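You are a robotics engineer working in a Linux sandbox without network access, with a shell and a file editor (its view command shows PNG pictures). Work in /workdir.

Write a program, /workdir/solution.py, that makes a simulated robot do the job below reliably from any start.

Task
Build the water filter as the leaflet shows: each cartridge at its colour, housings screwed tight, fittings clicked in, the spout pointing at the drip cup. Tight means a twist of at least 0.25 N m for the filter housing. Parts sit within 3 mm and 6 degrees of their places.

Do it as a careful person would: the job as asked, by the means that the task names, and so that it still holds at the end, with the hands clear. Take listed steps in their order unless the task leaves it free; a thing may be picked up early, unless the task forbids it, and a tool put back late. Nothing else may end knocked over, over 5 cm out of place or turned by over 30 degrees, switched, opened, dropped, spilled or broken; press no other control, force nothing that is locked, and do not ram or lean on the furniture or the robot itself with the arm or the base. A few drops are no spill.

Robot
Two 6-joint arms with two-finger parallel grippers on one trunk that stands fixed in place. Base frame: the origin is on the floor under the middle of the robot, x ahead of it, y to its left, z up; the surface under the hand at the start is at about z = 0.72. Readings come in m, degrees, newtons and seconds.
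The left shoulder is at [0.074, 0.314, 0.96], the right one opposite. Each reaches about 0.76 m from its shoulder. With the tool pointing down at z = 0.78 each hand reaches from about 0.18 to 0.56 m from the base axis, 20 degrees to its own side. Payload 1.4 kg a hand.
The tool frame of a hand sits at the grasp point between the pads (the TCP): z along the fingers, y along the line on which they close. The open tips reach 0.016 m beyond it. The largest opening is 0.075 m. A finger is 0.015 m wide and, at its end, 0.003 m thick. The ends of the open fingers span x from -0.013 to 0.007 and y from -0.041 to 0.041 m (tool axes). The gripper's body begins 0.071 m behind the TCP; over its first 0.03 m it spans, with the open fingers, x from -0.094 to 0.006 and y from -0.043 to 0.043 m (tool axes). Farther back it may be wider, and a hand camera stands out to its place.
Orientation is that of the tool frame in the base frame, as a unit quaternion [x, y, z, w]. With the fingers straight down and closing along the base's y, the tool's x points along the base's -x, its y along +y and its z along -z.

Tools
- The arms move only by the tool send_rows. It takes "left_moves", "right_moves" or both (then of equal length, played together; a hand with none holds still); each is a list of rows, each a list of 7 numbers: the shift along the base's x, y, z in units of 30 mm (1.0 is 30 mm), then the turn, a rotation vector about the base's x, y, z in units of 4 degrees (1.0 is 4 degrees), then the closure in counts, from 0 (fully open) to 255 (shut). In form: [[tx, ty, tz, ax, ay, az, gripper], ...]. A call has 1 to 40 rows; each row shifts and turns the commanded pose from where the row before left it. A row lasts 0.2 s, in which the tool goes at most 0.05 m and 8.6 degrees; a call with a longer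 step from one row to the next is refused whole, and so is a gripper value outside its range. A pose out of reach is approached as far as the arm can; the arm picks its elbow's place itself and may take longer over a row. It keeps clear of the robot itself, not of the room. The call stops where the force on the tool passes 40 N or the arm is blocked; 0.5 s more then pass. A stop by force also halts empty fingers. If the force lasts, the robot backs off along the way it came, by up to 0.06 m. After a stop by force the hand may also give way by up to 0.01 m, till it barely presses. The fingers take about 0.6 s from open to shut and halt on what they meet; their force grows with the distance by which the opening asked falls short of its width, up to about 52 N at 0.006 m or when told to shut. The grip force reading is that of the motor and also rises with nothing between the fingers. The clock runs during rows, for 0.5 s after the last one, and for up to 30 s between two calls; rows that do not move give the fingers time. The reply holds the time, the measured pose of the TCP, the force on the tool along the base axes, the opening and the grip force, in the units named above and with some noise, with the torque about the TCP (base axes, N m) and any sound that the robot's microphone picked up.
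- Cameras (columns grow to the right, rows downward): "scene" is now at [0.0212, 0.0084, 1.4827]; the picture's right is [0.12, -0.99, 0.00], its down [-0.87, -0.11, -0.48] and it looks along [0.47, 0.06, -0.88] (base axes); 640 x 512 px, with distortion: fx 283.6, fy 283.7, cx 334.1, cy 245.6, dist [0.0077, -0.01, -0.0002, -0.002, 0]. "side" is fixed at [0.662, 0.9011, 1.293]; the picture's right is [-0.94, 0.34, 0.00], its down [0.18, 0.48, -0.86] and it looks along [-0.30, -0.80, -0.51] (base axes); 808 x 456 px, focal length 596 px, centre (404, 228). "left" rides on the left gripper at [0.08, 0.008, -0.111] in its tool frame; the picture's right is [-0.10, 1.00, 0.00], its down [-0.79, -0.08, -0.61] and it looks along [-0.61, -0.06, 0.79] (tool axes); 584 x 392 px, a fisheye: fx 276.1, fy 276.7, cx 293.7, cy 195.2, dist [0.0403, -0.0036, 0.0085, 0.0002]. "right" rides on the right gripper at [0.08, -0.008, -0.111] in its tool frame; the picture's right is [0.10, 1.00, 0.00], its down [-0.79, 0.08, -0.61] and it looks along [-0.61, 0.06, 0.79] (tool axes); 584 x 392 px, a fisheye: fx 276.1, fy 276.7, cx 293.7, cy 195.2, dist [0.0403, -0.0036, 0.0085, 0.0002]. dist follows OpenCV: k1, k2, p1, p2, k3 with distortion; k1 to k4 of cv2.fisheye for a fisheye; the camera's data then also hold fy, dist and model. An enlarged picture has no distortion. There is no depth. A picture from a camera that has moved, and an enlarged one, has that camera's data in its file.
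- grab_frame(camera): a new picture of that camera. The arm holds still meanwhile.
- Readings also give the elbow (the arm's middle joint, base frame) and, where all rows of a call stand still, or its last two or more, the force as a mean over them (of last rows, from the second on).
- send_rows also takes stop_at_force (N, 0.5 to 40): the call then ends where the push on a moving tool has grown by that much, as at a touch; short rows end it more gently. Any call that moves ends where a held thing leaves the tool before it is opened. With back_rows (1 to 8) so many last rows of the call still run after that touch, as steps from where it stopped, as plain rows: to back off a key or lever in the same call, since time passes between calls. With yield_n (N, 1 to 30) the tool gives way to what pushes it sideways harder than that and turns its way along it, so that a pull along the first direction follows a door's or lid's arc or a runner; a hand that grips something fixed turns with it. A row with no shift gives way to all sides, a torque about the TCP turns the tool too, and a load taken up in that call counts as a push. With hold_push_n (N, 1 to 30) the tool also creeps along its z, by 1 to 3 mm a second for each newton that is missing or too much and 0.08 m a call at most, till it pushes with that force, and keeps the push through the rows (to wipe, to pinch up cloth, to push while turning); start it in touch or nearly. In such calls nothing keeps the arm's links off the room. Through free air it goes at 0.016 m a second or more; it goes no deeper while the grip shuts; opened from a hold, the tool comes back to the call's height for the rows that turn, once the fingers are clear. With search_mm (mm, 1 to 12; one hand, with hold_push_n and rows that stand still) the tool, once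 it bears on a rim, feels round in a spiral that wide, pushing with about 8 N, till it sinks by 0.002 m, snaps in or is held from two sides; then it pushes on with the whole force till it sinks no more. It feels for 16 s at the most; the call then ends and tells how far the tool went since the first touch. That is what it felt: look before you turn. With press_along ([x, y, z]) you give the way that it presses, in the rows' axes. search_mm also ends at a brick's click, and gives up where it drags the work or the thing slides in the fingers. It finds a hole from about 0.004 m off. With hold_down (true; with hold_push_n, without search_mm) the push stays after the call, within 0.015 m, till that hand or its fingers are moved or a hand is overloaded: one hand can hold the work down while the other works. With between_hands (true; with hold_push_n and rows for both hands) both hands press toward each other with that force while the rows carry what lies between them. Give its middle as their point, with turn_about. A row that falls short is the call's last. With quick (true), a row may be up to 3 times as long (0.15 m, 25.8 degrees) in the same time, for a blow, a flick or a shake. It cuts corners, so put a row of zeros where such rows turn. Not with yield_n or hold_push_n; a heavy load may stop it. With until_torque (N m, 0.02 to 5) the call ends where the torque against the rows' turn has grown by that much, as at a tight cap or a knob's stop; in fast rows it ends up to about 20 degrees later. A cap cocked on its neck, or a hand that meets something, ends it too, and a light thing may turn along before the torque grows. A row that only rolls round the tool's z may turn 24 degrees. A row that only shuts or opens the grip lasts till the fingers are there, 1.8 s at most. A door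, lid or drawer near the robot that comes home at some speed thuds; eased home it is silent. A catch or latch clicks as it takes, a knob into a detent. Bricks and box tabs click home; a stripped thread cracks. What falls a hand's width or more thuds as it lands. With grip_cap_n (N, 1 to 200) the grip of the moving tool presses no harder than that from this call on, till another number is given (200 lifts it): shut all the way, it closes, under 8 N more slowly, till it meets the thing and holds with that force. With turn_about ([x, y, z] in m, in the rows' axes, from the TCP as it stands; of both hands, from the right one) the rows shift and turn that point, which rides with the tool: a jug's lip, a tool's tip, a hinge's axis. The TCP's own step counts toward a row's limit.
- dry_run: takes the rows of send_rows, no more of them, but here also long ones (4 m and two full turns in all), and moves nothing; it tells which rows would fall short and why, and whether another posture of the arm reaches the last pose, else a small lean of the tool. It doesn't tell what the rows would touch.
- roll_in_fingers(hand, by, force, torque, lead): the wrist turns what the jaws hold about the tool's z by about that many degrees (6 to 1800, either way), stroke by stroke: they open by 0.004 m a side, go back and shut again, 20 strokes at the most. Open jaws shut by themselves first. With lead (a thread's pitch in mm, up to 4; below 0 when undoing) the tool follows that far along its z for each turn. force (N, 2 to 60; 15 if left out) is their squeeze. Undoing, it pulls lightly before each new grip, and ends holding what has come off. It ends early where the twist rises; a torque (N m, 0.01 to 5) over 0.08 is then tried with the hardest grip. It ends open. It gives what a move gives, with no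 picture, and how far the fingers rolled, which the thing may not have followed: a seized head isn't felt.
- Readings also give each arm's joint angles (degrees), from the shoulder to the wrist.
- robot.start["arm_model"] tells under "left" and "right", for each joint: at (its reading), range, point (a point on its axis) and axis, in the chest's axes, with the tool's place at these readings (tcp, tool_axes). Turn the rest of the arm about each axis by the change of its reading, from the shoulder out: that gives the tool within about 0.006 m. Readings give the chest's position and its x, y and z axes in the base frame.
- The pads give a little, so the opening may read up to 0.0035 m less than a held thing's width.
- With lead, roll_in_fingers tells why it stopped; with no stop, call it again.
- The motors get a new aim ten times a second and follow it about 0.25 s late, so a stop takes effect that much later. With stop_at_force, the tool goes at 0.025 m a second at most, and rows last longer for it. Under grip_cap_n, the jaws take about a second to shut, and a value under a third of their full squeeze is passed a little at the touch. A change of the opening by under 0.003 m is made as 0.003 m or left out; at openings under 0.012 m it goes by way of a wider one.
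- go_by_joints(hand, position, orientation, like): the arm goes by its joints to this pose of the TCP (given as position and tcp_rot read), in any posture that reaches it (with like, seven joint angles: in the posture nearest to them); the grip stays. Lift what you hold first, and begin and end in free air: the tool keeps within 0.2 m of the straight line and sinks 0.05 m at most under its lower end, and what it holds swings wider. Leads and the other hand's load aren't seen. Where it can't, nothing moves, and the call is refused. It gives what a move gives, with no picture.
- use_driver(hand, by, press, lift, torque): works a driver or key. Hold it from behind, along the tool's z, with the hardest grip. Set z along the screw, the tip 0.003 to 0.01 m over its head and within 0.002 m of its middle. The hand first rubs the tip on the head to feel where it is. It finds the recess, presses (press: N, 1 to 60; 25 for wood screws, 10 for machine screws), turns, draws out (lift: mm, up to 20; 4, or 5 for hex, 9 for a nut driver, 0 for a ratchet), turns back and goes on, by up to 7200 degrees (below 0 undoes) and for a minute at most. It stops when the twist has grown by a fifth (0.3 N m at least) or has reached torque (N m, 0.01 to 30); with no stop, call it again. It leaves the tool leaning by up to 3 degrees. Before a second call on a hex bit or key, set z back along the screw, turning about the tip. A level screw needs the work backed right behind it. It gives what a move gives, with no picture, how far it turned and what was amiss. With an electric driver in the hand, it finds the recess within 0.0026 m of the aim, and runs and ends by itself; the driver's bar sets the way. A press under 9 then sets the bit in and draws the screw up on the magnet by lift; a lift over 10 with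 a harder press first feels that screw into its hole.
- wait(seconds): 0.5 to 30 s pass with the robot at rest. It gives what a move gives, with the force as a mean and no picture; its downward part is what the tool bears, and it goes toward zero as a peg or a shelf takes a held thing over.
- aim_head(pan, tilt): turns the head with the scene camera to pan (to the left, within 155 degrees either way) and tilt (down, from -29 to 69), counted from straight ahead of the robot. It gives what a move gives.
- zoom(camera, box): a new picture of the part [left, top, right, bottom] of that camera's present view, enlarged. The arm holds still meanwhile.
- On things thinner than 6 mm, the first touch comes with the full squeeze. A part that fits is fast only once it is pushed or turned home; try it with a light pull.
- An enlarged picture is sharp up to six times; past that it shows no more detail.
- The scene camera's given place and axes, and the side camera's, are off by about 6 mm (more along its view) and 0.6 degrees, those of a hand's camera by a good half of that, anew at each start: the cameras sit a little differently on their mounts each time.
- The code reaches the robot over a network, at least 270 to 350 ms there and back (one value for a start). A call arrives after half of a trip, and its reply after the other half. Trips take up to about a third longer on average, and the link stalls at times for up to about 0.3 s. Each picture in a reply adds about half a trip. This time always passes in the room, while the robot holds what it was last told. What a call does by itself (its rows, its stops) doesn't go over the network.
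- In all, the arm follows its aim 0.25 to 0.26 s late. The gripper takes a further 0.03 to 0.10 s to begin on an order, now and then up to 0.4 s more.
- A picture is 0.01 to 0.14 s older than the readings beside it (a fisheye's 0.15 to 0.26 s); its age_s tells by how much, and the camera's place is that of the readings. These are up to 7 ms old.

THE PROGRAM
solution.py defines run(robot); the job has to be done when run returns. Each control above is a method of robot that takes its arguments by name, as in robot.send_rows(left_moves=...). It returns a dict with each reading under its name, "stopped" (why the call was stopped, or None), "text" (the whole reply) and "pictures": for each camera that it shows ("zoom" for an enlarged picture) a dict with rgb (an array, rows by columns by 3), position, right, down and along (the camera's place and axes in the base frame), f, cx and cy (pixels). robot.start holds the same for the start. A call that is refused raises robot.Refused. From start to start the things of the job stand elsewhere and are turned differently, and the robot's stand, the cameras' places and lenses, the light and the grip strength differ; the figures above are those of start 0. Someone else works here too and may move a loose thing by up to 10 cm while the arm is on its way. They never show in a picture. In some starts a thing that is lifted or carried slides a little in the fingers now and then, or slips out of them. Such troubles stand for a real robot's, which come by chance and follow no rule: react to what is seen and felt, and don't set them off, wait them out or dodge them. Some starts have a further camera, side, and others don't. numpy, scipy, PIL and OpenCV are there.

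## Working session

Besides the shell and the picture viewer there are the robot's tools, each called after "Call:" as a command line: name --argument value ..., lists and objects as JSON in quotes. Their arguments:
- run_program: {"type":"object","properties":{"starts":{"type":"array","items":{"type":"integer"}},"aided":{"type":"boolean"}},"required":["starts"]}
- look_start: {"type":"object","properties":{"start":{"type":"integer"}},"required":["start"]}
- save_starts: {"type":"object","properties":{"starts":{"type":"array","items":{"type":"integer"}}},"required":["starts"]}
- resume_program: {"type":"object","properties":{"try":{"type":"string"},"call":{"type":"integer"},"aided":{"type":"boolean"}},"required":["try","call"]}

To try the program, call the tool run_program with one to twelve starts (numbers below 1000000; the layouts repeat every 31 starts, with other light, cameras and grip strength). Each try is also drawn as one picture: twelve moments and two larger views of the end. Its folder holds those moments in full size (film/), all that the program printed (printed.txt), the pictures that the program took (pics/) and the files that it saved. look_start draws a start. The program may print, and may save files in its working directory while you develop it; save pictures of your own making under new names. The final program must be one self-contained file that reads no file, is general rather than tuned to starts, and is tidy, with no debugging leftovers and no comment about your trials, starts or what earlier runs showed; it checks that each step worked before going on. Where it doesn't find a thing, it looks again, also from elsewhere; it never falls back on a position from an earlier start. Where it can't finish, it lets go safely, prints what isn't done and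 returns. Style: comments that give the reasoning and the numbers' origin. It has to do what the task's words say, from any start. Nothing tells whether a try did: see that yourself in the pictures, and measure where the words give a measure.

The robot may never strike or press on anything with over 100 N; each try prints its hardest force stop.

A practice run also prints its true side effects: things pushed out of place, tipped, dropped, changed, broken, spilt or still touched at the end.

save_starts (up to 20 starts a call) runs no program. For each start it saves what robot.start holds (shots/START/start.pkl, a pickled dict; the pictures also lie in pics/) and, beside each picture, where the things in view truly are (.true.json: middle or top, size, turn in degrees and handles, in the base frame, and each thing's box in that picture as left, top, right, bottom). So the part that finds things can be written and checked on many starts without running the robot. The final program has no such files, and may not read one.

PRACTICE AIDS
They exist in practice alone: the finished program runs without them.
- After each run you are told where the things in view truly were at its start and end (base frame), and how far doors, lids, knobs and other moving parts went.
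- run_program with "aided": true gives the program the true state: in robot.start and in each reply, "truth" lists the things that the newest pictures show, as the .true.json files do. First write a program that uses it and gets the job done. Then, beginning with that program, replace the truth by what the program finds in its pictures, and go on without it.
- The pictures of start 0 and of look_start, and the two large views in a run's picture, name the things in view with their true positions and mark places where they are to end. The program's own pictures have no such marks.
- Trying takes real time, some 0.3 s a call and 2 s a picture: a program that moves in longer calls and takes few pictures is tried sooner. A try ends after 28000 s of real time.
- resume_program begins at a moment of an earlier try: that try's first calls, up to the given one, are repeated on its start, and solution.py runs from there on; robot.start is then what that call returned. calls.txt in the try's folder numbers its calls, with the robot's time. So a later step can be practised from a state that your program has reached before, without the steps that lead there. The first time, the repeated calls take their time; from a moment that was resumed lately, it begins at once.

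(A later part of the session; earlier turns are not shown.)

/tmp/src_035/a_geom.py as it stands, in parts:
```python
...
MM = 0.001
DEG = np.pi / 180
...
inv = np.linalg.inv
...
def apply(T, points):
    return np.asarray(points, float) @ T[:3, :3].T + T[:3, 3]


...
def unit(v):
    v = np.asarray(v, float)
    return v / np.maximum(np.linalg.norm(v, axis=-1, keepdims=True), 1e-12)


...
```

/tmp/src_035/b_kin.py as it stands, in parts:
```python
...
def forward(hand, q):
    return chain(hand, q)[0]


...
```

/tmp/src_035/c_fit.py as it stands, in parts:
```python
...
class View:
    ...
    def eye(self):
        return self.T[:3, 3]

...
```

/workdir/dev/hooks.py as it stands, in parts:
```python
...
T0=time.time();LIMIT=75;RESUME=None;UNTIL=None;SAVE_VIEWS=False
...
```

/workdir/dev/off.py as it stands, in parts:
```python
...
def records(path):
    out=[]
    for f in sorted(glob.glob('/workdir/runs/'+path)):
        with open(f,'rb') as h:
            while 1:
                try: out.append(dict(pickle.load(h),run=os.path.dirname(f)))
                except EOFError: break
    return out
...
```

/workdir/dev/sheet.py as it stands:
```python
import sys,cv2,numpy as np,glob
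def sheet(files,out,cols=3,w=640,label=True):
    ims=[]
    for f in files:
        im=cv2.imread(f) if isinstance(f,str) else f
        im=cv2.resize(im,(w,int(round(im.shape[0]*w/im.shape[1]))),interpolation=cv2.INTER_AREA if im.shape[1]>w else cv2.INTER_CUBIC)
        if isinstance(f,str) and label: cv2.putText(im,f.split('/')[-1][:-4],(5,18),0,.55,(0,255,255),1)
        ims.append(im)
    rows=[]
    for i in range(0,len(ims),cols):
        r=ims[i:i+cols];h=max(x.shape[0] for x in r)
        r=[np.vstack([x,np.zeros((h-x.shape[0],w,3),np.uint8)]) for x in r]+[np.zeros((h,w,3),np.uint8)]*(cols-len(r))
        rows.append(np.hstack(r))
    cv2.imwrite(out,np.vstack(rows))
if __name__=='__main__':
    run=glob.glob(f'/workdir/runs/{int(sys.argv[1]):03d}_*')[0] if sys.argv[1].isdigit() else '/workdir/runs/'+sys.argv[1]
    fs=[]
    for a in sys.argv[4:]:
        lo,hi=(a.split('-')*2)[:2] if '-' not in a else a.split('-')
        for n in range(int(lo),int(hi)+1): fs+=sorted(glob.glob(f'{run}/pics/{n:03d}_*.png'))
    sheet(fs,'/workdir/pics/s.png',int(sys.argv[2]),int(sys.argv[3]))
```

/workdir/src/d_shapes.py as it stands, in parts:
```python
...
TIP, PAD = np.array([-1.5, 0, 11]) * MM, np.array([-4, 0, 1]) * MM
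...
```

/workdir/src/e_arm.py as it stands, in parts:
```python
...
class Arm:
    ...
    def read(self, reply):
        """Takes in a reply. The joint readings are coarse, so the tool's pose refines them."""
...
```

```bash
cd /workdir; cat src/e_arm.py
```

```text
from d_shapes import *

# ----------------------------------------------------------------------------------------------
# One arm: its calibration, its camera and its motion
# ----------------------------------------------------------------------------------------------
OPEN = 0.075
SPARE = 14 * MM     # the fingers come and go this much wider than the thing
ROW = np.repeat([30 * MM, 4 * DEG], 3)      # the units of a row
# Corners of a finger (tool frame, mm, y from its pad), to blank it out of pictures.
FINGER = np.array([[6, 0, 17], [-8, 0, 17], [6, 4, 17], [-8, 4, 17], [-39, 0, -19], [9, 0, -54], [9, 21, -44],
                   [-60, 0, -40], [-50, 20, -42]])
# How far a joint's aim must lead it before it moves; the shoulder's grows with the weight on it.
DEAD_BAND = np.array([0.22, 0.45, 0.55, 0.55, 0.5, 0.45]) * DEG
DEAD_BAND_PER_NM = np.array([0, 0.05, 0.02, 0, 0, 0]) * DEG
QUIET = np.array([1, -1, 1, -1, -1, 1])     # joints that swing this way together hardly move the tool
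STIFFNESS = np.array([80, 80, 80, 20, 10, 10.0])    # N m for a radian of lead
DOWN = -np.eye(6)[2]                        # a push of 1 N, as a force and a torque
# What the readings miss, with the size to expect: joint offsets, sag per N m, gear play, the place
# of the arm's foot, and the place of the hand on the wrist.
OFFSET, SAG, PLAY, FOOT, WRIST = (slice(6 * k, 6 * k + 6) for k in range(5))
ERROR_MEAN = np.r_[np.zeros(6), [0, .05, .03, .25, .3, .05], [.2, .05, .03, .04, .09, .05], np.zeros(12)] * DEG
ERROR_SIZE = np.r_[np.array([1, .7, 1, 2, 2, 2, .01, .04, .15, .25, .3, .2] + [.04] * 6) * DEG,
                   [4 * MM] * 3, [.7 * DEG] * 3, [.7 * MM] * 3, [.3 * DEG] * 3]


class Trouble(Exception):
    """A step did not work. The hands are emptied, lost things are looked for, and it is tried again."""


def camera_pose(picture):
    axes = np.array([picture["right"], picture["down"], picture["along"]]).T
    return pose(Rotation.from_matrix(axes).as_matrix(), picture["position"])


def about(point, origin):
    """Matrix that restates a nudge about `origin` as a nudge about `point`."""
    M = np.eye(6)
    M[:3, 3:] = -skew(point - origin)
    return M


class Arm:
    """Poses are true ones in the room unless they are called nominal; q are the motors' angles."""

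    def __init__(self, robot, hand):
        self.robot, self.hand = robot, hand
        start = robot.start
        model = start["arm_model"][hand]
        tool = pose(Rotation.from_matrix(np.array(model["tool_axes"]).T).as_matrix(),
                    np.add(model["tcp"], start["chest position"]))
        self.lens = {k: start["pictures"][hand][k] for k in ("f", "fy", "cx", "cy", "dist")}
        self.frame = np.array(start["pictures"][hand]["rgb"].shape[1::-1])
        self.nominal_mount = inv(tool) @ camera_pose(start["pictures"][hand])
        self.mount = self.nominal_mount         # the camera in the tool frame
        self.error, self.error_cov = ERROR_MEAN.copy(), np.diag(ERROR_SIZE ** 2)
        self.aim = backward(hand, tool)
        self.closure = 0.0
        self.side = np.zeros(6)         # the side of its play that each gear rests on
        self.q = self.aim
        # The lead that holds the arm in place: six steady parts, and the weight in the hand (N).
        self.bias, self.bias_cov = np.zeros(7), np.diag(np.r_[[0.15 * DEG] * 6, 0] ** 2)
        self.clicked = False        # whether a catch has been heard since the last thing was taken
        self.held, self.in_hand = None, np.eye(4)       # the thing in the fingers, in the tool frame
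        self.width = OPEN - SPARE                       # how wide it is there
        self.read(start)

    # ---- what the readings say

    def read(self, reply):
        """Takes in a reply. The joint readings are coarse, so the tool's pose refines them."""
        hand, s = self.hand, SIDE[self.hand]
        a = reply[hand + "_joint angles"]
        q = np.array([-s * a[0], a[1], a[3] - 90, a[4], s * (a[5] - 90), -s * a[6]]) * DEG
        T = pose(Rotation.from_quat(reply[hand + "_tcp_rot"]).as_matrix(), reply[hand + "_position"])
        weights = 1 / np.r_[[0.1 * MM] * 3, [0.06 * DEG] * 3, [0.04 * DEG] * 6]
        rows = np.vstack([jacobian(hand, q, T[:3, 3]), np.eye(6)]) * weights[:, None]
        q += np.linalg.lstsq(rows, np.r_[difference(T, forward(hand, q)), np.zeros(6)] * weights)[0]
        self.side = np.clip(self.side - (q - self.q) / (0.25 * DEG), -1, 1)
        self.q, self.angles = q, a
        self.clicked |= any(sound in str(reply.get("heard")) for sound in ("snap", "click"))
        self.force = np.array(reply[hand + "_force"])
        self.torque = np.array(reply[hand + "_ft_torque"])
        self.opening = reply[hand + "_opening"]
        self.squeeze = reply[hand + "_finger_force"]

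    def slack(self, q, side):
        """How far each link stands from its motor."""
        e = self.error
        return e[OFFSET] + e[SAG] * weight_torques(self.hand, q) + e[PLAY] * side

    @property
    def foot(self):
        there = pose(None, waist(self.hand))
        return nudged(there, self.error[FOOT]) @ inv(there)

    @property
    def wrist(self):
        return nudged(np.eye(4), self.error[WRIST])

    def tcp_at(self, q, side=0):
        return self.foot @ forward(self.hand, q + self.slack(q, side)) @ self.wrist

    @property
    def tcp(self):
        return self.tcp_at(self.q, self.side)

    def links_for(self, T):
        return backward(self.hand, inv(self.foot) @ T @ inv(self.wrist))

    @property
    def usual_slack(self):
        return self.slack(np.array([0, 20, 0, 50, 0, 0]) * DEG, 0)

    def joints_for(self, T):
        """Motor angles for a stack of poses, good to a few tenths of a degree."""
        return self.links_for(T) - self.usual_slack

    def exact_joints_for(self, T, side=0):
        links = self.links_for(T)
        return links - self.slack(links - self.error[OFFSET], side)

    def error_jacobian(self, q, side, point):
        """Nudge about a point that each error gives to what the hand sees."""
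        links = q + self.slack(q, side)
        J = jacobian(self.hand, links, apply(inv(self.foot), point))
        T = self.foot @ forward(self.hand, links)
        return np.hstack([J, J * weight_torques(self.hand, q), J * side, about(point, waist(self.hand)),
                          about(point, T[:3, 3]) @ np.kron(np.eye(2), T[:3, :3])])

    def doubt(self, point):
        """Covariance of where this hand's camera sees a thing at a point."""
        J = self.error_jacobian(self.q, self.side, point)
        M = about(point, self.tcp[:3, 3])
        return J @ self.error_cov @ J.T + M @ spread(0.5 * MM, 0.15 * DEG) @ M.T

    # ---- the camera

    def window(self, points):
        """The box of the fisheye picture whose enlargement covers the points."""
        c = apply(inv(self.tcp @ self.mount), points)
        xy = np.clip(c[:, :2] / np.maximum(c[:, 2:], 0.02), -1.7, 1.7)
        low, high = xy.min(0), xy.max(0)
        middle, half = (low + high) / 2, max((high - low).max() / 2, 0.18)
        lens = self.lens
        K = np.array([[lens["f"], 0, lens["cx"]], [0, lens["fy"], lens["cy"]], [0, 0, 1]])
        dist = np.array(lens["dist"], float)
        # The enlargement is the square round the undistorted box, so a flat box sets it. One that
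        # is held back by the picture's edge is widened until the square takes everything in.
        for _ in range(12):
            ends = cv2.fisheye.distortPoints(np.array([[middle - [half, 0], middle + [half, 0]]]), K, dist)[0]
            left, right = np.clip(ends[:, 0], [0, 40], [self.frame[0] - 40, self.frame[0]])
            row = np.clip(ends[:, 1].mean(), 10, self.frame[1] - 10)
            got = cv2.fisheye.undistortPoints(np.array([[[left, row], [right, row]]]), K, dist)[0]
            if got[:, 1].mean() - (got[1, 0] - got[0, 0]) / 2 < low[1] + 0.02:
                break
            half *= 1.1
        return [float(v) for v in (left, row - 10, right, row + 10)]

    def shoot(self, points):
        """An enlarged picture that takes in the points."""
        picture = self.robot.zoom(camera=self.hand, box=self.window(points))["pictures"]["zoom"]
        q = backward(self.hand, camera_pose(picture) @ inv(self.nominal_mount))
        view = View(picture, self.tcp_at(q, self.side) @ self.mount)
        view.q, view.side = q, self.side
        for k in (1, -1):
            corners = (FINGER * [1, k, 1] + Y * k * self.opening / 2 / MM) * MM
            pixels = view.project(apply(view.T @ inv(self.mount), corners))
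            cv2.fillConvexPoly(view.free, cv2.convexHull(pixels.astype(np.int32)), 0)
        view.free = cv2.erode(view.free, np.ones((7, 7), np.uint8))
        return view

    def find_fingers(self):
        """Where the camera sits on the hand, from a picture of the open fingers."""
        view = self.shoot(apply(self.tcp, [[0, -.065, -.03], [0, .065, -.03], [0, 0, .025]]))
        view.free[:] = 1
        tcp = view.T @ inv(self.nominal_mount)
        M = about(tcp[:3, 3], view.eye)
        found = fit(view, finger_shape(self.opening), tcp, M @ spread(3.5 * MM, 0.4 * DEG) @ M.T)
        if found.support > 0.75:
            self.mount = inv(found.T) @ view.T
        return found.support > 0.75

    # ---- motion

    def agree(self):
        """Rows are steps from the pose last commanded, which is not reported, and is unknown at the start
        and after a stop of either arm. A move by joints to where the arm stands makes it known."""
        self.aim, T = self.q, forward(self.hand, self.q)
        with suppress(self.robot.Refused):
            self.read(self.robot.go_by_joints(hand=self.hand, position=T[:3, 3].tolist(), like=list(self.angles),
                                              orientation=Rotation.from_matrix(T[:3, :3]).as_quat().tolist()))

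    def send(self, aims, **options):
        """Sends the motors through a list of aims. Returns why it stopped early, if it did."""
        if not np.all(np.isfinite(aims)):
            raise Trouble("the pose is out of reach")
        path = [self.aim]
        for aim in np.clip(aims, LOW - DEG, HIGH + DEG):
            step = difference(forward(self.hand, aim), forward(self.hand, path[-1]))
            parts = int(max(norm(step[:3]) / 0.048, norm(step[3:]) / (8.2 * DEG))) + 1
            path += list(np.linspace(path[-1], aim, parts + 1)[1:])
        for first in range(0, len(path) - 1, 40):
            part = np.array(path[first:first + 41])
            T = forward(self.hand, part)
            rows = [[*(difference(b, a) / ROW).tolist(), self.closure] for a, b in zip(T, T[1:])]
            reply = self.robot.send_rows(**{self.hand + "_moves": rows}, **options)
            self.read(reply)
            self.aim = part[-1]
            if self.held and "left the tool" in str(reply["stopped"]):
                self.drop()
            if reply["stopped"] or "out of reach" in reply["text"]:
                self.agree()
                return reply["stopped"] or "the pose is out of reach"
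        return None

    def paced(self, corners, speed):
        """Aims along a joint path that starts and ends gently, at most `speed` (m/s) fast."""
        corners = np.array([self.aim] + list(corners))
        fine = np.concatenate([np.linspace(a, b, 12, endpoint=False) for a, b in zip(corners, corners[1:])]
                              + [corners[-1:]])
        T = forward(self.hand, fine)
        shift = np.linalg.norm(np.diff(T[:, :3, 3], axis=0), axis=1)
        turn = Rotation.from_matrix(T[1:, :3, :3] @ T[:-1, :3, :3].transpose(0, 2, 1)).magnitude()
        # A row lasts 0.2 s and may go 0.05 m and 8.6 degrees.
        rows = np.r_[0, np.cumsum(np.maximum(shift / (0.2 * speed), turn / min(7 * DEG, speed * 0.75)) + 1e-9)]
        steps = np.ones(int(np.ceil(rows[-1])) + (2 if rows[-1] > 2 else 0))
        if len(steps) > 4:
            steps[[0, 1, -2, -1]] = 0.33, 0.67, 0.67, 0.33
        marks = np.cumsum(steps) / steps.sum() * rows[-1]
        return np.stack([np.interp(marks, rows, fine[:, j]) for j in range(6)], 1)

    def dead_band(self, q):
        return DEAD_BAND + DEAD_BAND_PER_NM * np.abs(weight_torques(self.hand, q))

    def lead_for(self, q, wrench, point=None):
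        """The lead with which the joints exert a force and a torque at a point (the TCP if none)."""
        point = forward(self.hand, q)[:3, 3] if point is None else point
        return jacobian(self.hand, q, point).T @ wrench / STIFFNESS

    def bias_rows(self, q):
        return np.column_stack([np.eye(6), self.lead_for(q, -DOWN)])

    def follow(self, corners, speed=0.18, **options):
        """Goes through joint angles, each aim led by the friction that its joint has to overcome."""
        aims, before = [], self.q
        lead = self.aim - self.q - self.bias_rows(before) @ self.bias
        for q in corners:
            way = q - before
            lead = lead + (np.sign(way) * self.dead_band(q) - lead) * np.clip(np.abs(way) / (0.15 * DEG), 0, 1)
            aims += [p + lead + self.bias_rows(p) @ self.bias for p in ([q] if aims else [before, q])]
            before = q
        return self.send(self.paced(aims, speed), **options)

    def shake(self, path, **options):
        """Goes through poses, one a row, while the aims swing across the dead band and then die away.

        Friction would stop the tool up to 8 mm short; shaken, it lands within 1 mm, and a part that
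        is held slips into its hole from about 2 mm off."""
        joints = [self.exact_joints_for(T) for T in path]
        sizes = [2.5] * len(joints) + [2, 1.6, 1.3, 1, 0.5, 0]
        joints += joints[-1:] * 6
        swing = self.dead_band(self.q) * QUIET
        stopped = self.send([q + self.bias_rows(q) @ self.bias + swing * size * (-1) ** (len(sizes) - k)
                             for k, (q, size) in enumerate(zip(joints, sizes))], **options)
        self.side = np.zeros(6)
        return stopped

    def ease_to(self, T, pace=4 * MM):
        """A shaken move along a straight line, by `pace` a row."""
        start = self.tcp
        d = difference(T, start)
        n = int(np.clip(max(norm(d[:3]) / pace, norm(d[3:]) / (2 * DEG)), 2, 30))
        return self.shake([nudged(start, d * min(k / n, 1)) for k in range(1, n + 3)])

    def land(self, T):
        """Eases to a pose in free air and learns the bias from where that ends (a Kalman step)."""
        stopped = self.ease_to(T)
        H, P = self.bias_rows(self.q), self.bias_cov + np.diag(np.r_[[0.05 * DEG] * 6, 0] ** 2)
        gain = P @ H.T @ inv(H @ P @ H.T + np.eye(6) * (0.12 * DEG) ** 2)
        miss = self.exact_joints_for(T) - self.q
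        bias = self.bias + gain @ miss
        if not stopped and np.abs(miss).max() < 2 * DEG and np.abs(bias[:6]).max() < 0.9 * DEG:  # more is a touch
            self.bias, self.bias_cov = bias, P - gain @ H @ P
        return stopped

    def exert(self, wrench, point):
        """Bears on what the hand holds with a force and a torque at a point of the tool frame. The
        joints are shaken, so that friction neither takes it up nor shows in the readings."""
        aim = self.q + self.bias_rows(self.q) @ self.bias
        aim += self.lead_for(self.q, wrench, apply(forward(self.hand, self.q), point))
        swing = self.dead_band(self.q) * QUIET
        return self.send([aim + size * swing for size in (1.5, -1.5, 1.3, -1.1, 0.9, -0.5, 0, 0, 0)])

    def relax(self):
        return self.send([self.q + self.bias_rows(self.q) @ self.bias] * 2)

    def hold(self, thing):
        """Notes that a thing is in the fingers now, or none."""
        self.held = thing
        self.bias[6], self.bias_cov[6], self.bias_cov[:, 6] = 0, 0, 0
        if thing:
            self.in_hand, self.clicked = inv(self.tcp) @ thing.T, False
            self.bias[6] = thing.kind.weight
            self.bias_cov[6, 6] = (0.1 + 0.5 * thing.kind.weight) ** 2

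    def drop(self):
        """Notes that the held thing has gone from the fingers, somewhere below them."""
        self.held.T, self.held.lost = self.tcp @ self.in_hand, True
        self.hold(None)

    def grip(self, width, **options):
        """Asks for an opening and waits for the fingers."""
        self.closure = float(np.clip(255 * (1 - width / OPEN), 0, 255))
        return self.send([self.aim], **options)


def calibrate(arm, sightings, base, base_free):
    """Fits the arm's errors so that all its sightings of the base agree. Returns the base's pose,
    which is fitted along (flat on the table) if it is free."""
    flat = -np.eye(6)[:, [0, 1, 5]] * base_free
    for _ in range(4):
        total = np.diag(np.r_[ERROR_SIZE, 0.1, 0.1, 0.5] ** -2.0)
        pull = np.r_[(ERROR_MEAN - arm.error) / ERROR_SIZE ** 2, np.zeros(3)]
        for q, side, seen, cov in sightings:
            tcp = arm.tcp_at(q, side)
            miss = difference(tcp @ arm.mount @ seen, base)
            J = np.hstack([arm.error_jacobian(q, side, base[:3, 3]), flat])
            M = about(base[:3, 3], tcp[:3, 3])
            weight = inv(cov + M @ spread(0.4 * MM, 0.1 * DEG) @ M.T)
            total += J.T @ weight @ J
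            pull -= J.T @ weight @ miss
        step = np.linalg.solve(total, pull)
        arm.error = arm.error + step[:-3]
        base = nudged(base, -flat @ step[-3:])
    arm.error_cov = inv(total)[:-3, :-3]
    return base
```

```bash
cd /workdir; cat src/i_hands.py
```

```text
from h_plan import *

# ----------------------------------------------------------------------------------------------
# Moving, looking, picking up and putting down
# ----------------------------------------------------------------------------------------------


def done(stopped):
    if stopped:
        raise Trouble(stopped)


def waiting_posture(arm):
    return arm.joints_for(pose(attitude(0, 25 * DEG), [0.25, 0.3 * SIDE[arm.hand], 1.03]))


def disc_round(point, radius):
    return point + radius * np.array([X, -X, Y, -Y])


class Hands:
    def __init__(self, robot):
        self.arms = {hand: Arm(robot, hand) for hand in SIDE}
        self.world = World()
        self.planner = Planner(self.world, self.arms.values())
        self.draw = np.random.default_rng(3)
        self.base = None
        self.active = None      # the arm that is not in its waiting posture
        self.source = None      # the pose and the holder that the held thing was taken from
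        self.clear = 0.0        # the height to which its TCP must rise before it may go elsewhere

    # ---- moving

    def go(self, arm, q, speed=0.2):
        if self.active is not arm:
            if self.active:
                self.park(self.active)
            arm.agree()
        self.active, self.clear = arm, 0.0
        legs = self.world.route(arm, q) if joint_room(q) > 0 else None
        if legs is None:
            note("noway", joint_room(q) / DEG, self.world.ease(arm, np.array([arm.q, q]), arm.opening).min(1), q / DEG, arm.q / DEG)
            raise Trouble("no free way")
        for leg in legs:
            done(arm.follow([leg], speed))

    def park(self, arm):
        self.go(arm, waiting_posture(arm))
        self.active = None

    def settle(self, arm, T, point, tolerance):
        """Lands at a pose in free air, until a point of the tool frame is where that pose puts it."""
        for landing in range(4):
            if landing == 3:
                arm.agree()
            done(arm.land(T))
            miss = apply(arm.tcp, point) - apply(T, point)
            note("land", miss / MM)
            if norm(miss * [1, 1, 0.6]) < tolerance:
                break
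            if norm(miss) > 12 * MM:
                self.bump(arm)

    def bump(self, arm):
        """The arm is held up by something, so the loose things next to it may have been pushed."""
        centres = balls(arm, arm.q[None], arm.opening)[1][0]
        for thing in self.world.others(arm.held):
            if thing.kind.grips and thing.loose and (self.world.distances(centres, [thing]) - RADII).min() < 12 * MM:
                thing.lost = True
                if thing.holder:
                    thing.holder.lost = True
        raise Trouble("something is in the way")

    def lift(self, arm, rise):
        way = Z if arm.held else upward(arm.tcp)
        while joint_room(arm.joints_for(shifted(arm.tcp, way * rise))) < 0 < rise:
            rise -= 5 * MM
        if rise > 0:
            done(arm.ease_to(shifted(arm.tcp, way * rise), 6 * MM))

    def hover(self, arm, T, rise, opening):
        """Goes to `rise` above a pose that lies among things, and sets the fingers for it."""
        self.go(arm, arm.joints_for(shifted(T, upward(T) * rise)))
        arm.width = opening - SPARE
        arm.grip(opening)
        self.clear = arm.tcp[2, 3]

    def rise_clear(self, arm):
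        if self.clear:
            self.lift(arm, self.clear - arm.tcp[2, 3])
        self.clear = 0.0

    # ---- looking

    def shoot(self, arm, points):
        view = arm.shoot(points)
        if arm.held:
            arm.held.T = view.T @ inv(arm.mount) @ arm.in_hand
        return view

    def frame(self, arm, thing, *more):
        """A picture that takes in a thing and more points."""
        if arm.held:
            arm.held.T = arm.tcp @ arm.in_hand
        return self.shoot(arm, np.vstack([thing.centre + 1.2 * (thing.corners - thing.centre), *more]))

    def viewpoints(self, arm, point, near, far, count):
        """Free postures, high over the table, from which the camera sees a point beside the fingers."""
        n, uniform = 4000, self.draw.uniform
        R = attitude(heading(point - waist(arm.hand)) + uniform(-80, 80, n) * DEG, uniform(-15, 50, n) * DEG,
                     uniform(-70, 70, n) * DEG)
        ray = unit(np.stack([uniform(-0.55, 0.55, n), uniform(-0.85, -0.28, n), np.ones(n)], 1))
        T = poses(R, point - np.einsum("nij,nj->ni", R, apply(arm.mount, ray * uniform(near, far, (n, 1)))))
        q = arm.joints_for(T[T[:, 2, 3] > 0.91])
        q = q[joint_room(q) > 6 * DEG][:3 * count]
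        return q[self.world.ease(arm, q, arm.opening).min(1) > 3][:count] if len(q) else q

    def look_from_elsewhere(self, point, radius, near=0.22, far=0.36):
        """The arm and a picture of the surroundings of a point, from a new side."""
        arms = sorted(self.arms.values(), key=lambda a: norm(point - waist(a.hand)) - 0.15 * (a is self.active))
        for arm in arms:
            for q in self.viewpoints(arm, point, near, far, 3)[:1]:
                self.go(arm, q)
                return arm, self.shoot(arm, disc_round(point, radius))
        raise Trouble("no place to look from")

    def locate(self, view, thing, cov, T=None):
        """Fits a thing in a view, leaving out the edges that other things hide."""
        cover([view], self.world.others(thing))
        T = thing.T if T is None else T
        found = fit(view, thing.shape, T, cov)
        for wider in (1.5, 2.5):
            if found.support < 0.7:
                found = max(found, fit(view, thing.shape, T, cov * wider ** 2), key=lambda f: f.support)
        return found

    def see_holder(self, arm, view, holder):
        """Places the base or the block, and what rides on it, as this hand sees it now. Returns a
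        function that gives the covariance of that at any point."""
        place = holder.T[:3, 3]
        level = pose(spin(2, heading(holder.T[:3, 0])), [*place[:2], TABLE]) @ holder.kind.rests[0]
        found = self.locate(view, holder, arm.doubt(place) + spread([2 * MM, 2 * MM, MM], [0, 0, DEG]), level)
        note(holder.kind.name, found, holder.T)
        if found.support < 0.4 and found.count > 60:
            holder.lost = True
            raise Trouble("the %s is not where it was" % holder.kind.name)
        if found.support > 0.4:
            self.world.move(holder, found.T)
        return lambda point: about(point, place) @ found.cov @ about(point, place).T

    def see_loose(self, arm, view, thing):
        """Places a thing that is not held as this hand sees it now. Returns how much too high it looks."""
        place = thing.T[:3, 3]
        if thing.kind is SPOUT and thing.holder:    # its mirror finish shows its turn, but not its place
            cov = self.see_holder(arm, view, thing.holder)(place) + spread(0.3 * MM, np.array([0.7, 0.7, 4]) * DEG)
        else:
            cov = arm.doubt(place) + about_centre(thing.shape, thing.T, [4, 4, 1], [1.5, 1.5, 4])
        found, *flipped = (self.locate(view, thing, cov, T) for T in both_ways(thing.kind, thing.T))
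        note("loose", found, thing.T, colour_match(view, thing.shape, found.T), [round(f.support, 2) for f in flipped])
        if flipped and flipped[0].support > max(found.support + 0.1, 0.7):
            thing.T = rested(thing.kind, flipped[0].T)
            raise Trouble("it lies the other way round")
        if found.support < 0.45 or found.support * colour_match(view, thing.shape, found.T) ** 0.5 < 0.38:
            thing.lost = True
            raise Trouble("it is not where it was")
        thing.T = rested(thing.kind, found.T)
        return apply(found.T, thing.shape.centre) - thing.centre

    def see_held(self, arm, fresh=False):
        """Measures how the thing sits in the fingers. Unless it is freshly taken, it is believed to have
        slid or tipped between the pads only where that suits the picture clearly better."""
        thing, view = arm.held, self.frame(arm, arm.held)
        tcp = view.T @ inv(arm.mount)
        M = about(thing.T[:3, 3], apply(tcp, TIP)) @ np.kron(np.eye(2), tcp[:3, :3])
        cov = M @ spread(np.array([3, 0.7, 3]) * MM, np.array([1, 4, 1]) * DEG) @ M.T
        found = self.locate(view, thing, cov)
        if not fresh:
            steady = self.locate(view, thing, cov / 25)
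            found = steady if steady.support > found.support - 0.06 else found
        note("held", found, thing.T)
        slid = norm(apply(found.T @ inv(thing.T), apply(tcp, TIP)) - apply(tcp, TIP))
        if found.support < 0.4 and found.count > 15 or slid > 15 * MM:
            raise Trouble("it is not seen in the fingers")
        thing.T, arm.in_hand = found.T, inv(tcp) @ found.T

    # ---- picking up and putting down

    def pick(self, arm, thing, grip, turn, lift):
        relative = turn @ grip.T
        goal, opening = thing.T @ relative, min(grip.width + SPARE, OPEN)
        rise = rise_for(thing, thing.T, goal)
        self.hover(arm, goal, rise, opening)
        arm.width = grip.width
        offset = self.see_loose(arm, self.frame(arm, thing), thing)
        if not np.isfinite(self.world.stance_costs(arm, (thing.T @ relative)[None], opening, rise, True)[0]):
            raise Trouble("seen from close by, that grip has no room")
        goal = shifted(thing.T @ relative, offset)
        self.settle(arm, shifted(goal, upward(goal) * (rise - 10 * MM)), TIP, 2.5 * MM)
        for tolerance in (1.6, 2.5, 4):
            done(arm.ease_to(goal))
            miss = norm(apply(arm.tcp, TIP) - apply(goal, TIP))
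            note("down", (apply(arm.tcp, TIP) - apply(goal, TIP)) / MM)
            if not tolerance * MM < miss < 9 * MM:
                break
        if miss > 4 * MM:
            self.bump(arm)
        arm.grip(grip.width - 1.4 * MM if grip.gentle else 0, grip_cap_n=thing.kind.squeeze)
        note("grip", arm.opening / MM, arm.squeeze, difference(arm.tcp, goal))
        # The pads give by up to 3.5 mm, so thin things read as shut; the picture tells of those.
        if not -6 * MM < arm.opening - grip.width < 3 * MM:
            thing.lost = True
            raise Trouble("the fingers did not close on it")
        self.source = thing.T, thing.holder
        thing.T, thing.holder = shifted(thing.T, offset), None
        arm.hold(thing)
        self.lift(arm, lift)
        self.clear = 0.0
        self.see_held(arm, fresh=True)

    def turn_costs(self, arm, T, rise):
        """What it costs to put the held thing at pose T, for each of its turns."""
        thing, before = arm.held, arm.held.T
        arm.held, thing.T = None, T
        tcp = T @ thing.kind.turns @ inv(arm.in_hand)
        costs = self.world.stance_costs(arm, tcp, min(arm.width + SPARE, OPEN), rise, True)
        arm.held, thing.T = thing, before
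        return costs

    def bring(self, arm, T, rise):
        """Carries the held thing to `rise` above pose T. Returns the turn about its z that suits best."""
        costs = self.turn_costs(arm, T, rise)
        if not np.isfinite(costs.min()):
            raise Trouble("it can't be put there with this grip")
        turn = arm.held.kind.turns[np.argmin(costs)]
        self.go(arm, arm.joints_for(shifted(T @ turn @ inv(arm.in_hand), Z * rise)), 0.15)
        self.clear = arm.tcp[2, 3]
        return turn

    def let_go(self, arm):
        thing = arm.held
        arm.hold(None)
        thing.T = arm.tcp @ arm.in_hand
        arm.grip(min(arm.width + SPARE, OPEN))
        self.lift(arm, rise_for(thing, thing.T, arm.tcp))
        self.clear = 0.0

    def put_down(self, arm, T):
        """Leaves the held thing on the table. The aim lies 2 mm deep, so that it surely touches."""
        thing = arm.held
        T = T @ self.bring(arm, T, 35 * MM)
        self.see_held(arm)
        self.settle(arm, shifted(T @ inv(arm.in_hand), Z * 15 * MM), arm.in_hand[:3, 3], 4 * MM)
        done(arm.ease_to(shifted(T @ inv(arm.in_hand), Z * -2 * MM)))
        self.let_go(arm)
        thing.T = pose(T[:3, :3], [*thing.T[:2, 3], T[2, 3]])
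        self.see_loose(arm, self.frame(arm, thing), thing)

    def put_aside(self, arm):
        """Leaves the held thing wherever there is room near by; failing that, where it came from."""
        thing = arm.held
        thing.T = arm.tcp @ arm.in_hand
        rests = self.planner.spare_rests(thing)
        costs = [self.turn_costs(arm, T, 35 * MM).min() + 3 * norm(T[:3, 3] - thing.T[:3, 3])
                 + 4 * self.planner.whim * self.draw.random() for T in rests]
        if np.isfinite(min(costs, default=np.inf)):
            self.put_down(arm, rests[int(np.argmin(costs))])
        else:
            self.put_down(arm, self.source[0])
            thing.holder = self.source[1]
```

```bash
cd /workdir; cat > dev/x30.py <<'E'
import sys;sys.path[:0]=['/workdir/dev']
from off import *
import re
np.set_printoptions(precision=1,suppress=True,linewidth=200)
for run in sorted(glob.glob('/workdir/runs/03[459]_start*')):
    if not os.path.exists(run+'/moves.pkl'): continue
    L=open(run+'/notes.txt').read().splitlines()
    M={m['call']:m for m in records(os.path.basename(run)+'/moves.pkl')}
    F=records(os.path.basename(run)+'/fits.pkl')
    seen=set()
    for i,l in enumerate(L):
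        if 'seated seal ring' in l:
            at=[m for m in L[max(0,i-4):i] if ' at [' in m]
            if not at or at[-1] in seen: continue
            seen.add(at[-1])
            c=int(at[-1].split()[0][1:]);m=M[c]
            a=np.array(re.findall(r'\[([^\]]*)\]',at[-1])[0].split(),float); s=[np.array(x.split(),float) for x in re.findall(r'\[([^\]]*)\]',l)]
            B=[f for f in F if f['kind']=='base' and f['call']<=c][-1]['T']
            Rg=[f for f in F if f['kind']=='seal ring' and f['call']<=c][-1]
            T=forward(m['hand'],m['q']);A=forward(m['hand'],m['aims'][-1])
            # far direction
            tcpv=Rg['viewT']
            q0=M[max(k for k in M if k<c)]['q'];T0=forward(m['hand'],q0)
            y=T[:3,1]; far=y*np.sign(y@(Rg['T'][:3,3]-(tcpv@inv(np.eye(4)))[:3,3])); far=B[:3,:3].T@far; far=unit(far[:2]); side=np.array([-far[1],far[0]])
            H=np.array([far,side])
            lag=B[:3,:3].T@(apply(T,TIP)-apply(A,TIP))/MM
            print(os.path.basename(run),c,'at(far,side,z)',H@a[:2],a[2],'lag',H@lag[:2],'%.1f'%lag[2],'lean %.0f'%(np.arccos(-T[2,2])/DEG),'op %.1f'%(m['opening']/MM),('WEDGE low side '+str(H@s[1])+str(H@s[0][:2])) if s[0][2]>4.5 else '')
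E
python3 dev/x30.py
```

```text
034_start15 89 at(far,side,z) [-0.7 -1.7] 13.92 lag [ 0.8 -1.4] -0.7 lean 13 op 3.0 
034_start16 98 at(far,side,z) [1.2 3. ] 19.06 lag [2.1 2.2] 3.9 lean 16 op 2.9 WEDGE low side [14.8  4.3][-0.2 -0.5]
034_start19 91 at(far,side,z) [-0.1 -0.3] 12.13 lag [ 2.  -0.6] -1.8 lean 20 op 3.1 
034_start23 91 at(far,side,z) [-0.9 -0.2] 14.86 lag [ 1.1 -1. ] -0.1 lean 12 op 3.5 
034_start3 119 at(far,side,z) [-0.8  0.1] 13.69 lag [1. 1.] -0.9 lean 11 op 3.9 
035_start10 92 at(far,side,z) [-1.5 -0.5] 12.87 lag [ 0.2 -0.6] -2.4 lean 20 op 3.1 
035_start10 112 at(far,side,z) [-0.7  0.6] 15.38 lag [0.4 0.7] 0.8 lean 22 op 3.1 
035_start10 133 at(far,side,z) [-1.1 -0.7] 17.54 lag [-0.2  0.1] 2.4 lean 20 op 3.4 
035_start14 98 at(far,side,z) [-0.1 -0.1] 12.31 lag [ 4.3 -0.2] -3.1 lean 23 op 2.9 
035_start14 118 at(far,side,z) [-0.3  0.4] 15.32 lag [0.9 0.5] 0.9 lean 13 op 4.4 
035_start14 138 at(far,side,z) [-0.7  0.6] 14.38 lag [0.8 0.9] -0.9 lean 23 op 3.6 
035_start18 91 at(far,side,z) [-0.5 -0.4] 14.07 lag [ 1.3 -0.9] 0.2 lean 19 op 2.9 
035_start18 110 at(far,side,z) [-0.9 -0.6] 14.57 lag [ 1.2 -0.2] 0.3 lean 13 op 4.3 
035_start18 130 at(far,side,z) [-1.   0.6] 17.0 lag [ 1.1 -0.5] 2.7 lean 11 op 3.8 
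035_start40 227 at(far,side,z) [-0.2  0.9] 13.4 lag [ 2.2 -0.2] -2.1 lean 24 op 3.0 
035_start40 275 at(far,side,z) [-1.1  0.1] 12.75 lag [ 1.3 -0.6] -1.5 lean 24 op 2.5 
035_start40 293 at(far,side,z) [-1.9  0.1] 13.87 lag [0.6 0.3] 1.2 lean 10 op 3.2 
035_start42 95 at(far,side,z) [-0.9  0.1] 14.24 lag [ 0.6 -0.2] 0.6 lean 22 op 2.9 
035_start42 116 at(far,side,z) [ 0.  -0.6] 14.53 lag [ 1.8 -0.6] -0.6 lean 12 op 3.6 
035_start42 156 at(far,side,z) [-0.4 -2.6] 15.1 lag [ 1.4 -0.9] 0.1 lean 33 op 3.3 WEDGE low side [16.1 -9.1][ 0.4 -1.1]
035_start43 100 at(far,side,z) [-1.2  1.5] 12.4 lag [1.4 0.3] -2.1 lean 25 op 2.9 
035_start43 120 at(far,side,z) [-0.4  1.5] 15.18 lag [ 0.7 -1. ] -2.3 lean 25 op 2.8 WEDGE low side [ 8.5 11.5][-0.  -0.6]
035_start43 157 at(far,side,z) [-2.2  1.7] 13.76 lag [-1.2  0.5] -2.4 lean 25 op 3.1 WEDGE low side [-2.  13.9][ 0.4 -0.2]
035_start5 94 at(far,side,z) [-0.7 -0.5] 14.59 lag [ 1.2 -0.9] -0.1 lean 22 op 2.7 
035_start5 114 at(far,side,z) [-1.2 -0.5] 12.38 lag [2.  0.1] -1.8 lean 15 op 3.4 
035_start5 135 at(far,side,z) [ 1.2 -3.2] 13.93 lag [ 3.2 -3.5] 0.3 lean 16 op 3.2 
035_start50 92 at(far,side,z) [-0.5 -0.1] 13.06 lag [ 1.5 -0.3] 0.1 lean 20 op 3.0 
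035_start50 115 at(far,side,z) [-1.4 -1.7] 13.83 lag [ 0.5 -1.2] -0.5 lean 12 op 3.0 
035_start50 137 at(far,side,z) [0.1 0.5] 14.31 lag [0.3 0.9] -2.6 lean 13 op 3.7 
035_start6 94 at(far,side,z) [-1.  -0.3] 12.46 lag [ 2.8 -1.3] -2.0 lean 19 op 2.7 
035_start6 114 at(far,side,z) [-0.7  0.8] 14.69 lag [0.7 2.1] -0.6 lean 24 op 3.0 
035_start6 135 at(far,side,z) [-1.6  1. ] 13.59 lag [-0.8  1. ] -1.0 lean 12 op 3.8 
035_start7 93 at(far,side,z) [-1.7 -1.2] 13.2 lag [-0.1 -0.8] -2.3 lean 20 op 2.6 
035_start7 113 at(far,side,z) [-0.7 -0. ] 13.54 lag [ 0.8 -0.6] -0.1 lean 24 op 3.3 
035_start7 133 at(far,side,z) [-0.3 -0.4] 13.34 lag [ 0.3 -0.1] -0.7 lean 24 op 3.0 
035_start8 94 at(far,side,z) [-1.5 -0.4] 15.66 lag [-0.4 -0.5] -0.6 lean 10 op 4.4 WEDGE low side [-10.7 -10.3][0.4 0.9]
035_start8 122 at(far,side,z) [-0.8  0.6] 12.64 lag [1.2 1.1] -1.7 lean 23 op 3.1 
035_start8 143 at(far,side,z) [-0.5  1.4] 14.39 lag [0.3 1.1] -2.1 lean 16 op 2.6 
039_start42 77 at(far,side,z) [ 0.5 -0.6] 16.77 lag [0.9 0.5] 1.5 lean 48 op 3.7 WEDGE low side [18.3  4.2][ 0.5 -1. ]
039_start42 98 at(far,side,z) [-2.4 -2.3] 15.53 lag [-0.7 -0.9] 0.4 lean 43 op 2.9 WEDGE low side [-14.7 -13.6][ 0.1 -2.1]
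039_start42 135 at(far,side,z) [-2.4  0.2] 14.58 lag [-0.2  0.8] 0.4 lean 54 op 2.9 WEDGE low side [-17.  -20.7][-3.7 -2.6]
039_start42 184 at(far,side,z) [-0.9  0.8] 13.43 lag [ 0.7 -1.2] -2.2 lean 20 op 3.0 
```

```bash
cd /workdir; cat src/h_plan.py; sed -n 222,283p src/d_shapes.py
```

```text
from g_find import *

# ----------------------------------------------------------------------------------------------
# Choosing grips. Where no one grip serves both where a thing is and where it is to go, it is put
# down on the table on the way, turned or stood up, and taken anew by either hand.
# ----------------------------------------------------------------------------------------------
EASY = 3.5      # a move that costs less needs no stop on the way
STOP = 1.5      # what a stop costs


def rise_for(thing, T, tcp):
    """How far the hand has to come down from above, for fingertips and thing to be clear at first."""
    top = apply(T, thing.shape.corners)[:, 2].max()
    return np.maximum(top + 25 * MM - tcp[..., 2, 3], 35 * MM)


def spout_stands(block, count):
    return block.T @ poses(spin(2, np.arange(count) * 2 * np.pi / count), Z * BLOCK_TOP * MM)


class Planner:
    def __init__(self, world, arms):
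        self.world, self.arms = world, list(arms)
        self.draw = np.random.default_rng(2)
        self.whim = 0.0     # noise on the costs, so that a step that failed is tried another way

    def grip_costs(self, thing, T, rise=0.0, allowed=True, push=0.0):
        """For each arm and grip of a thing at pose T: what its best turn costs, and which turn that is.
        If the thing is to be pushed down, the soft wrist must not give so far that it counts as blocked."""
        kind, before = thing.kind, thing.T
        costs = np.full((len(self.arms), len(kind.grips), len(kind.turns)), np.inf)
        thing.T = T
        for arm, row, mask in zip(self.arms, costs, np.broadcast_to(allowed, costs.shape[:2])):
            grips = [grip for grip, wanted in zip(kind.grips, mask) if wanted]
            if grips:
                tcp = (T @ kind.turns @ np.array([grip.T for grip in grips])[:, None]).reshape(-1, 4, 4)
                opening = np.repeat([min(grip.width + SPARE, OPEN) for grip in grips], len(kind.turns))
                cost = self.world.stance_costs(arm, tcp, opening, np.maximum(rise_for(thing, T, tcp), rise))
                for k in np.flatnonzero(np.isfinite(cost)) if push else ():
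                    cost[k] += (norm(arm.lead_for(arm.joints_for(tcp[k]), push * DOWN, T[:3, 3])) / (22 * DEG)) ** 4
                row[mask] = cost.reshape(len(grips), -1)
        thing.T = before
        costs += self.whim * self.draw.random(costs.shape)
        return costs.min(2), costs.argmin(2)

    def final_costs(self, thing, goal, rise, allowed=True):
        suits = np.array([grip.cost for grip in thing.kind.grips])
        return self.grip_costs(thing, goal, rise, allowed & np.isfinite(suits), 25 * (thing.kind in FITTINGS))[0] + suits

    def gap(self, thing, other, rise=0.0):
        """The gap between a thing, raised by so much, and another."""
        return self.world.distances(apply(other.T, other.shape.skin[:, :3]) - Z * rise, [thing]).min()

    def hindrance(self, thing):
        """A loose thing that lies on this one or leaves no room for the fingers; None if none does."""
        others = [t for t in self.world.others(thing) if t.kind.grips and not t.holder and self.gap(thing, t) < 0.04]
        if others and np.isfinite(self.grip_costs(thing, thing.T)[0]).any():
            others = [t for t in others if min(self.gap(thing, t, rise) for rise in (8 * MM, 16 * MM))
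                      < min(self.gap(thing, t), 0) - 1.5 * MM]
        return min((t for t in others if np.isfinite(self.grip_costs(t, t.T)[0]).any()),
                   key=lambda t: self.gap(thing, t), default=None)

    def easiest(self, thing, costs, turns):
        """The arm, grip and turn with the least cost."""
        if not np.isfinite(costs.min()):
            raise Trouble("no grip serves for the " + thing.kind.name)
        a, g = np.unravel_index(np.argmin(costs), costs.shape)
        note("PLAN", thing.kind.name, costs.min(), self.arms[a].hand, g, turns[a, g])
        return self.arms[a], thing.kind.grips[g], thing.kind.turns[turns[a, g]]

    def effort(self, thing, goal, rise):
        """A measure by which to take the easiest of several things first."""
        here = self.grip_costs(thing, thing.T)[0]
        return min((here + self.final_costs(thing, goal, rise, np.isfinite(here))).min(), EASY + STOP + here.min())

    def spare_rests(self, thing, spots=12):
        """Poses in which the thing could be left: on the roomiest parts of the table, or for the spout,
        which can't stand, in its block."""
        if thing.kind is SPOUT:
            return list(spout_stands(self.world.of_kind(BLOCK)[0], 12))
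        others = self.world.others(thing) + self.world.room[1:] + [self.world.platform]
        grid = np.stack(np.meshgrid(np.arange(0.26, 0.55, 0.02), np.arange(-0.4, 0.45, 0.02), TABLE + 0.005), -1)
        grid = grid.reshape(-1, 3)
        room = self.world.distances(grid, others) + self.draw.random(len(grid)) * 0.01
        rests, level = [], TABLE + 2 * MM * (thing.kind is RING)    # fingertips may reach below a ring
        for _ in range(spots):
            spot = grid[np.argmax(room)] * [1, 1, 0] + Z * level
            room[np.linalg.norm(grid - spot, axis=1) < 0.075] = -1
            for rest in thing.kind.rests:
                ways = headings(thing.kind, rest)
                for R in spin(2, ways[::len(ways) // 8 or 1] + self.draw.random()):
                    T = pose(R, spot - R @ apply(rest, thing.shape.centre) * [1, 1, 0]) @ rest
                    if self.world.distances(apply(T, thing.shape.skin[:, :3]), others).min() > 12 * MM:
                        rests.append(T)
        return rests

    def next_move(self, thing, lift, goal, rise):
        """The first move of the cheapest way to the goal: arm, grip, turn, and where to put the thing."""
        here, turns = self.grip_costs(thing, thing.T, lift)
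        there = self.final_costs(thing, goal, rise)
        first, target = here + there, goal
        if first.min() > EASY and np.isfinite(here).any() and np.isfinite(there).any():
            # The grips that serve at either end are enough for one stop; only two stops need them all.
            for allowed in (np.isfinite(here) | np.isfinite(there), True):
                rests = self.spare_rests(thing)
                costs = np.array([here] + [self.grip_costs(thing, T, allowed=allowed)[0] for T in rests] + [there])
                flat = costs.reshape(len(costs), -1)
                moves = np.array([(row + flat).min(1) for row in flat]) + STOP
                if thing.kind is SPOUT:     # it stays in its block, and is swivelled by a quarter turn at most
                    outlets = np.array([thing.T] + rests)[:, :3, 0]
                    moves[:-1, :-1][outlets @ outlets.T < -0.1] = np.inf
                total, after = dijkstra(np.where(np.isfinite(moves), moves, 0), indices=len(flat) - 1,
                                        return_predecessors=True)
                note("stops", thing.kind.name, len(rests), total[0], after[0], after[after[0]] if after[0] >= 0 else -1)
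                if np.isfinite(total[0]):
                    first, target = here + costs[after[0]], (rests + [goal])[after[0] - 1]
                    break
        note("target", target is goal, target[:3, 3], np.isfinite(here).sum(), np.isfinite(there).sum())
        return *self.easiest(thing, first, turns), target


class Grip:
    """cost: how ill it suits the final placing; infinite if it only serves to move the thing about.
    gentle: the thing gives, so the fingers must not shut all the way."""

    def __init__(self, point, width, lean, bearing=0, anchor=TIP, cost=0.0, roll=0, gentle=False):
        R = attitude(bearing * DEG, lean * DEG, roll * DEG)
        self.T = pose(R, np.multiply(point, MM) - R @ anchor)
        self.width, self.cost, self.gentle = width * MM, cost, gentle


def low_grips(x, y, z, width, **options):
    """Grips at any useful lean whose fingertips reach down to height z."""
    return [Grip((x, y, z + 5 * np.cos(lean * DEG) + 6 * abs(np.sin(lean * DEG))), width, lean, **options)
            for lean in range(-20, 61, 10)]


def side_grips(heights, width, anchor, least=np.inf):
    """Grips across a round thing that stands or lies. Under a lean of `least` the camera would not
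    see past the thing to where it is to go. Leans near 55 suit both a lying and a standing thing."""
    return [Grip((0, 0, z), width, lean, anchor=anchor,
                 cost=max(0, (least + 20 - lean) / 30) if least <= lean <= 90 else np.inf)
            for z in heights for lean in (-130, -110, -90, -70, -50, -20, 0, 20, 30, 40, 50, 55, 60, 70, 80, 90, 110, 130)]


def end_grips(low, high):
    """Grips on the two ends of a short thing, for when its sides are barred."""
    return [Grip((0, 0, (low + high) / 2), high - low, 90, cost=np.inf, roll=roll) for roll in (90, -90)]


def standing(height=0.0):
    return pose(None, Z * height * MM)


def lying(radius):
    return pose(spin(1, np.pi / 2), Z * radius * MM)


def both_ways(kind, T):
    """A pose, and for a fitting whose barrel looks the same end for end, that pose as well."""
    return [T] + [T @ pose(spin(1, np.pi), Z * 22.2 * MM)] * (kind in (KNOB, NIPPLE))


class Kind:
    """colour: that by which it is spotted; rests: the ways it can lie on the table; turns: how many
    turns about its z look alike; squeeze and weight in N."""

    def __init__(self, name, shape, colour=None, rests=(), turns=1, grips=(), squeeze=0.0, weight=0.1):
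        self.name, self.shape, self.colour, self.rests = name, shape, colour, rests
        self.grips, self.squeeze, self.weight = grips, squeeze, weight
        self.turns = poses(spin(2, np.arange(turns) * 2 * np.pi / turns), np.zeros(3))
        self.round = turns == ROUND


ROUND = 36
OBSTACLE = Kind("obstacle", None)
TABLE_TOP = Kind("table", table_shape())
LEAFLET = Kind("leaflet", leaflet_shape(), rests=[pose(spin(1, 28 * DEG))])
BASE = Kind("base", base_shape(), NAVY, [standing(0.7)])
BLOCK = Kind("block", block_shape(), CLAY, [standing()], 2)
RACK = Kind("rack", rack_shape(), CLAY, [standing()], 2)
```

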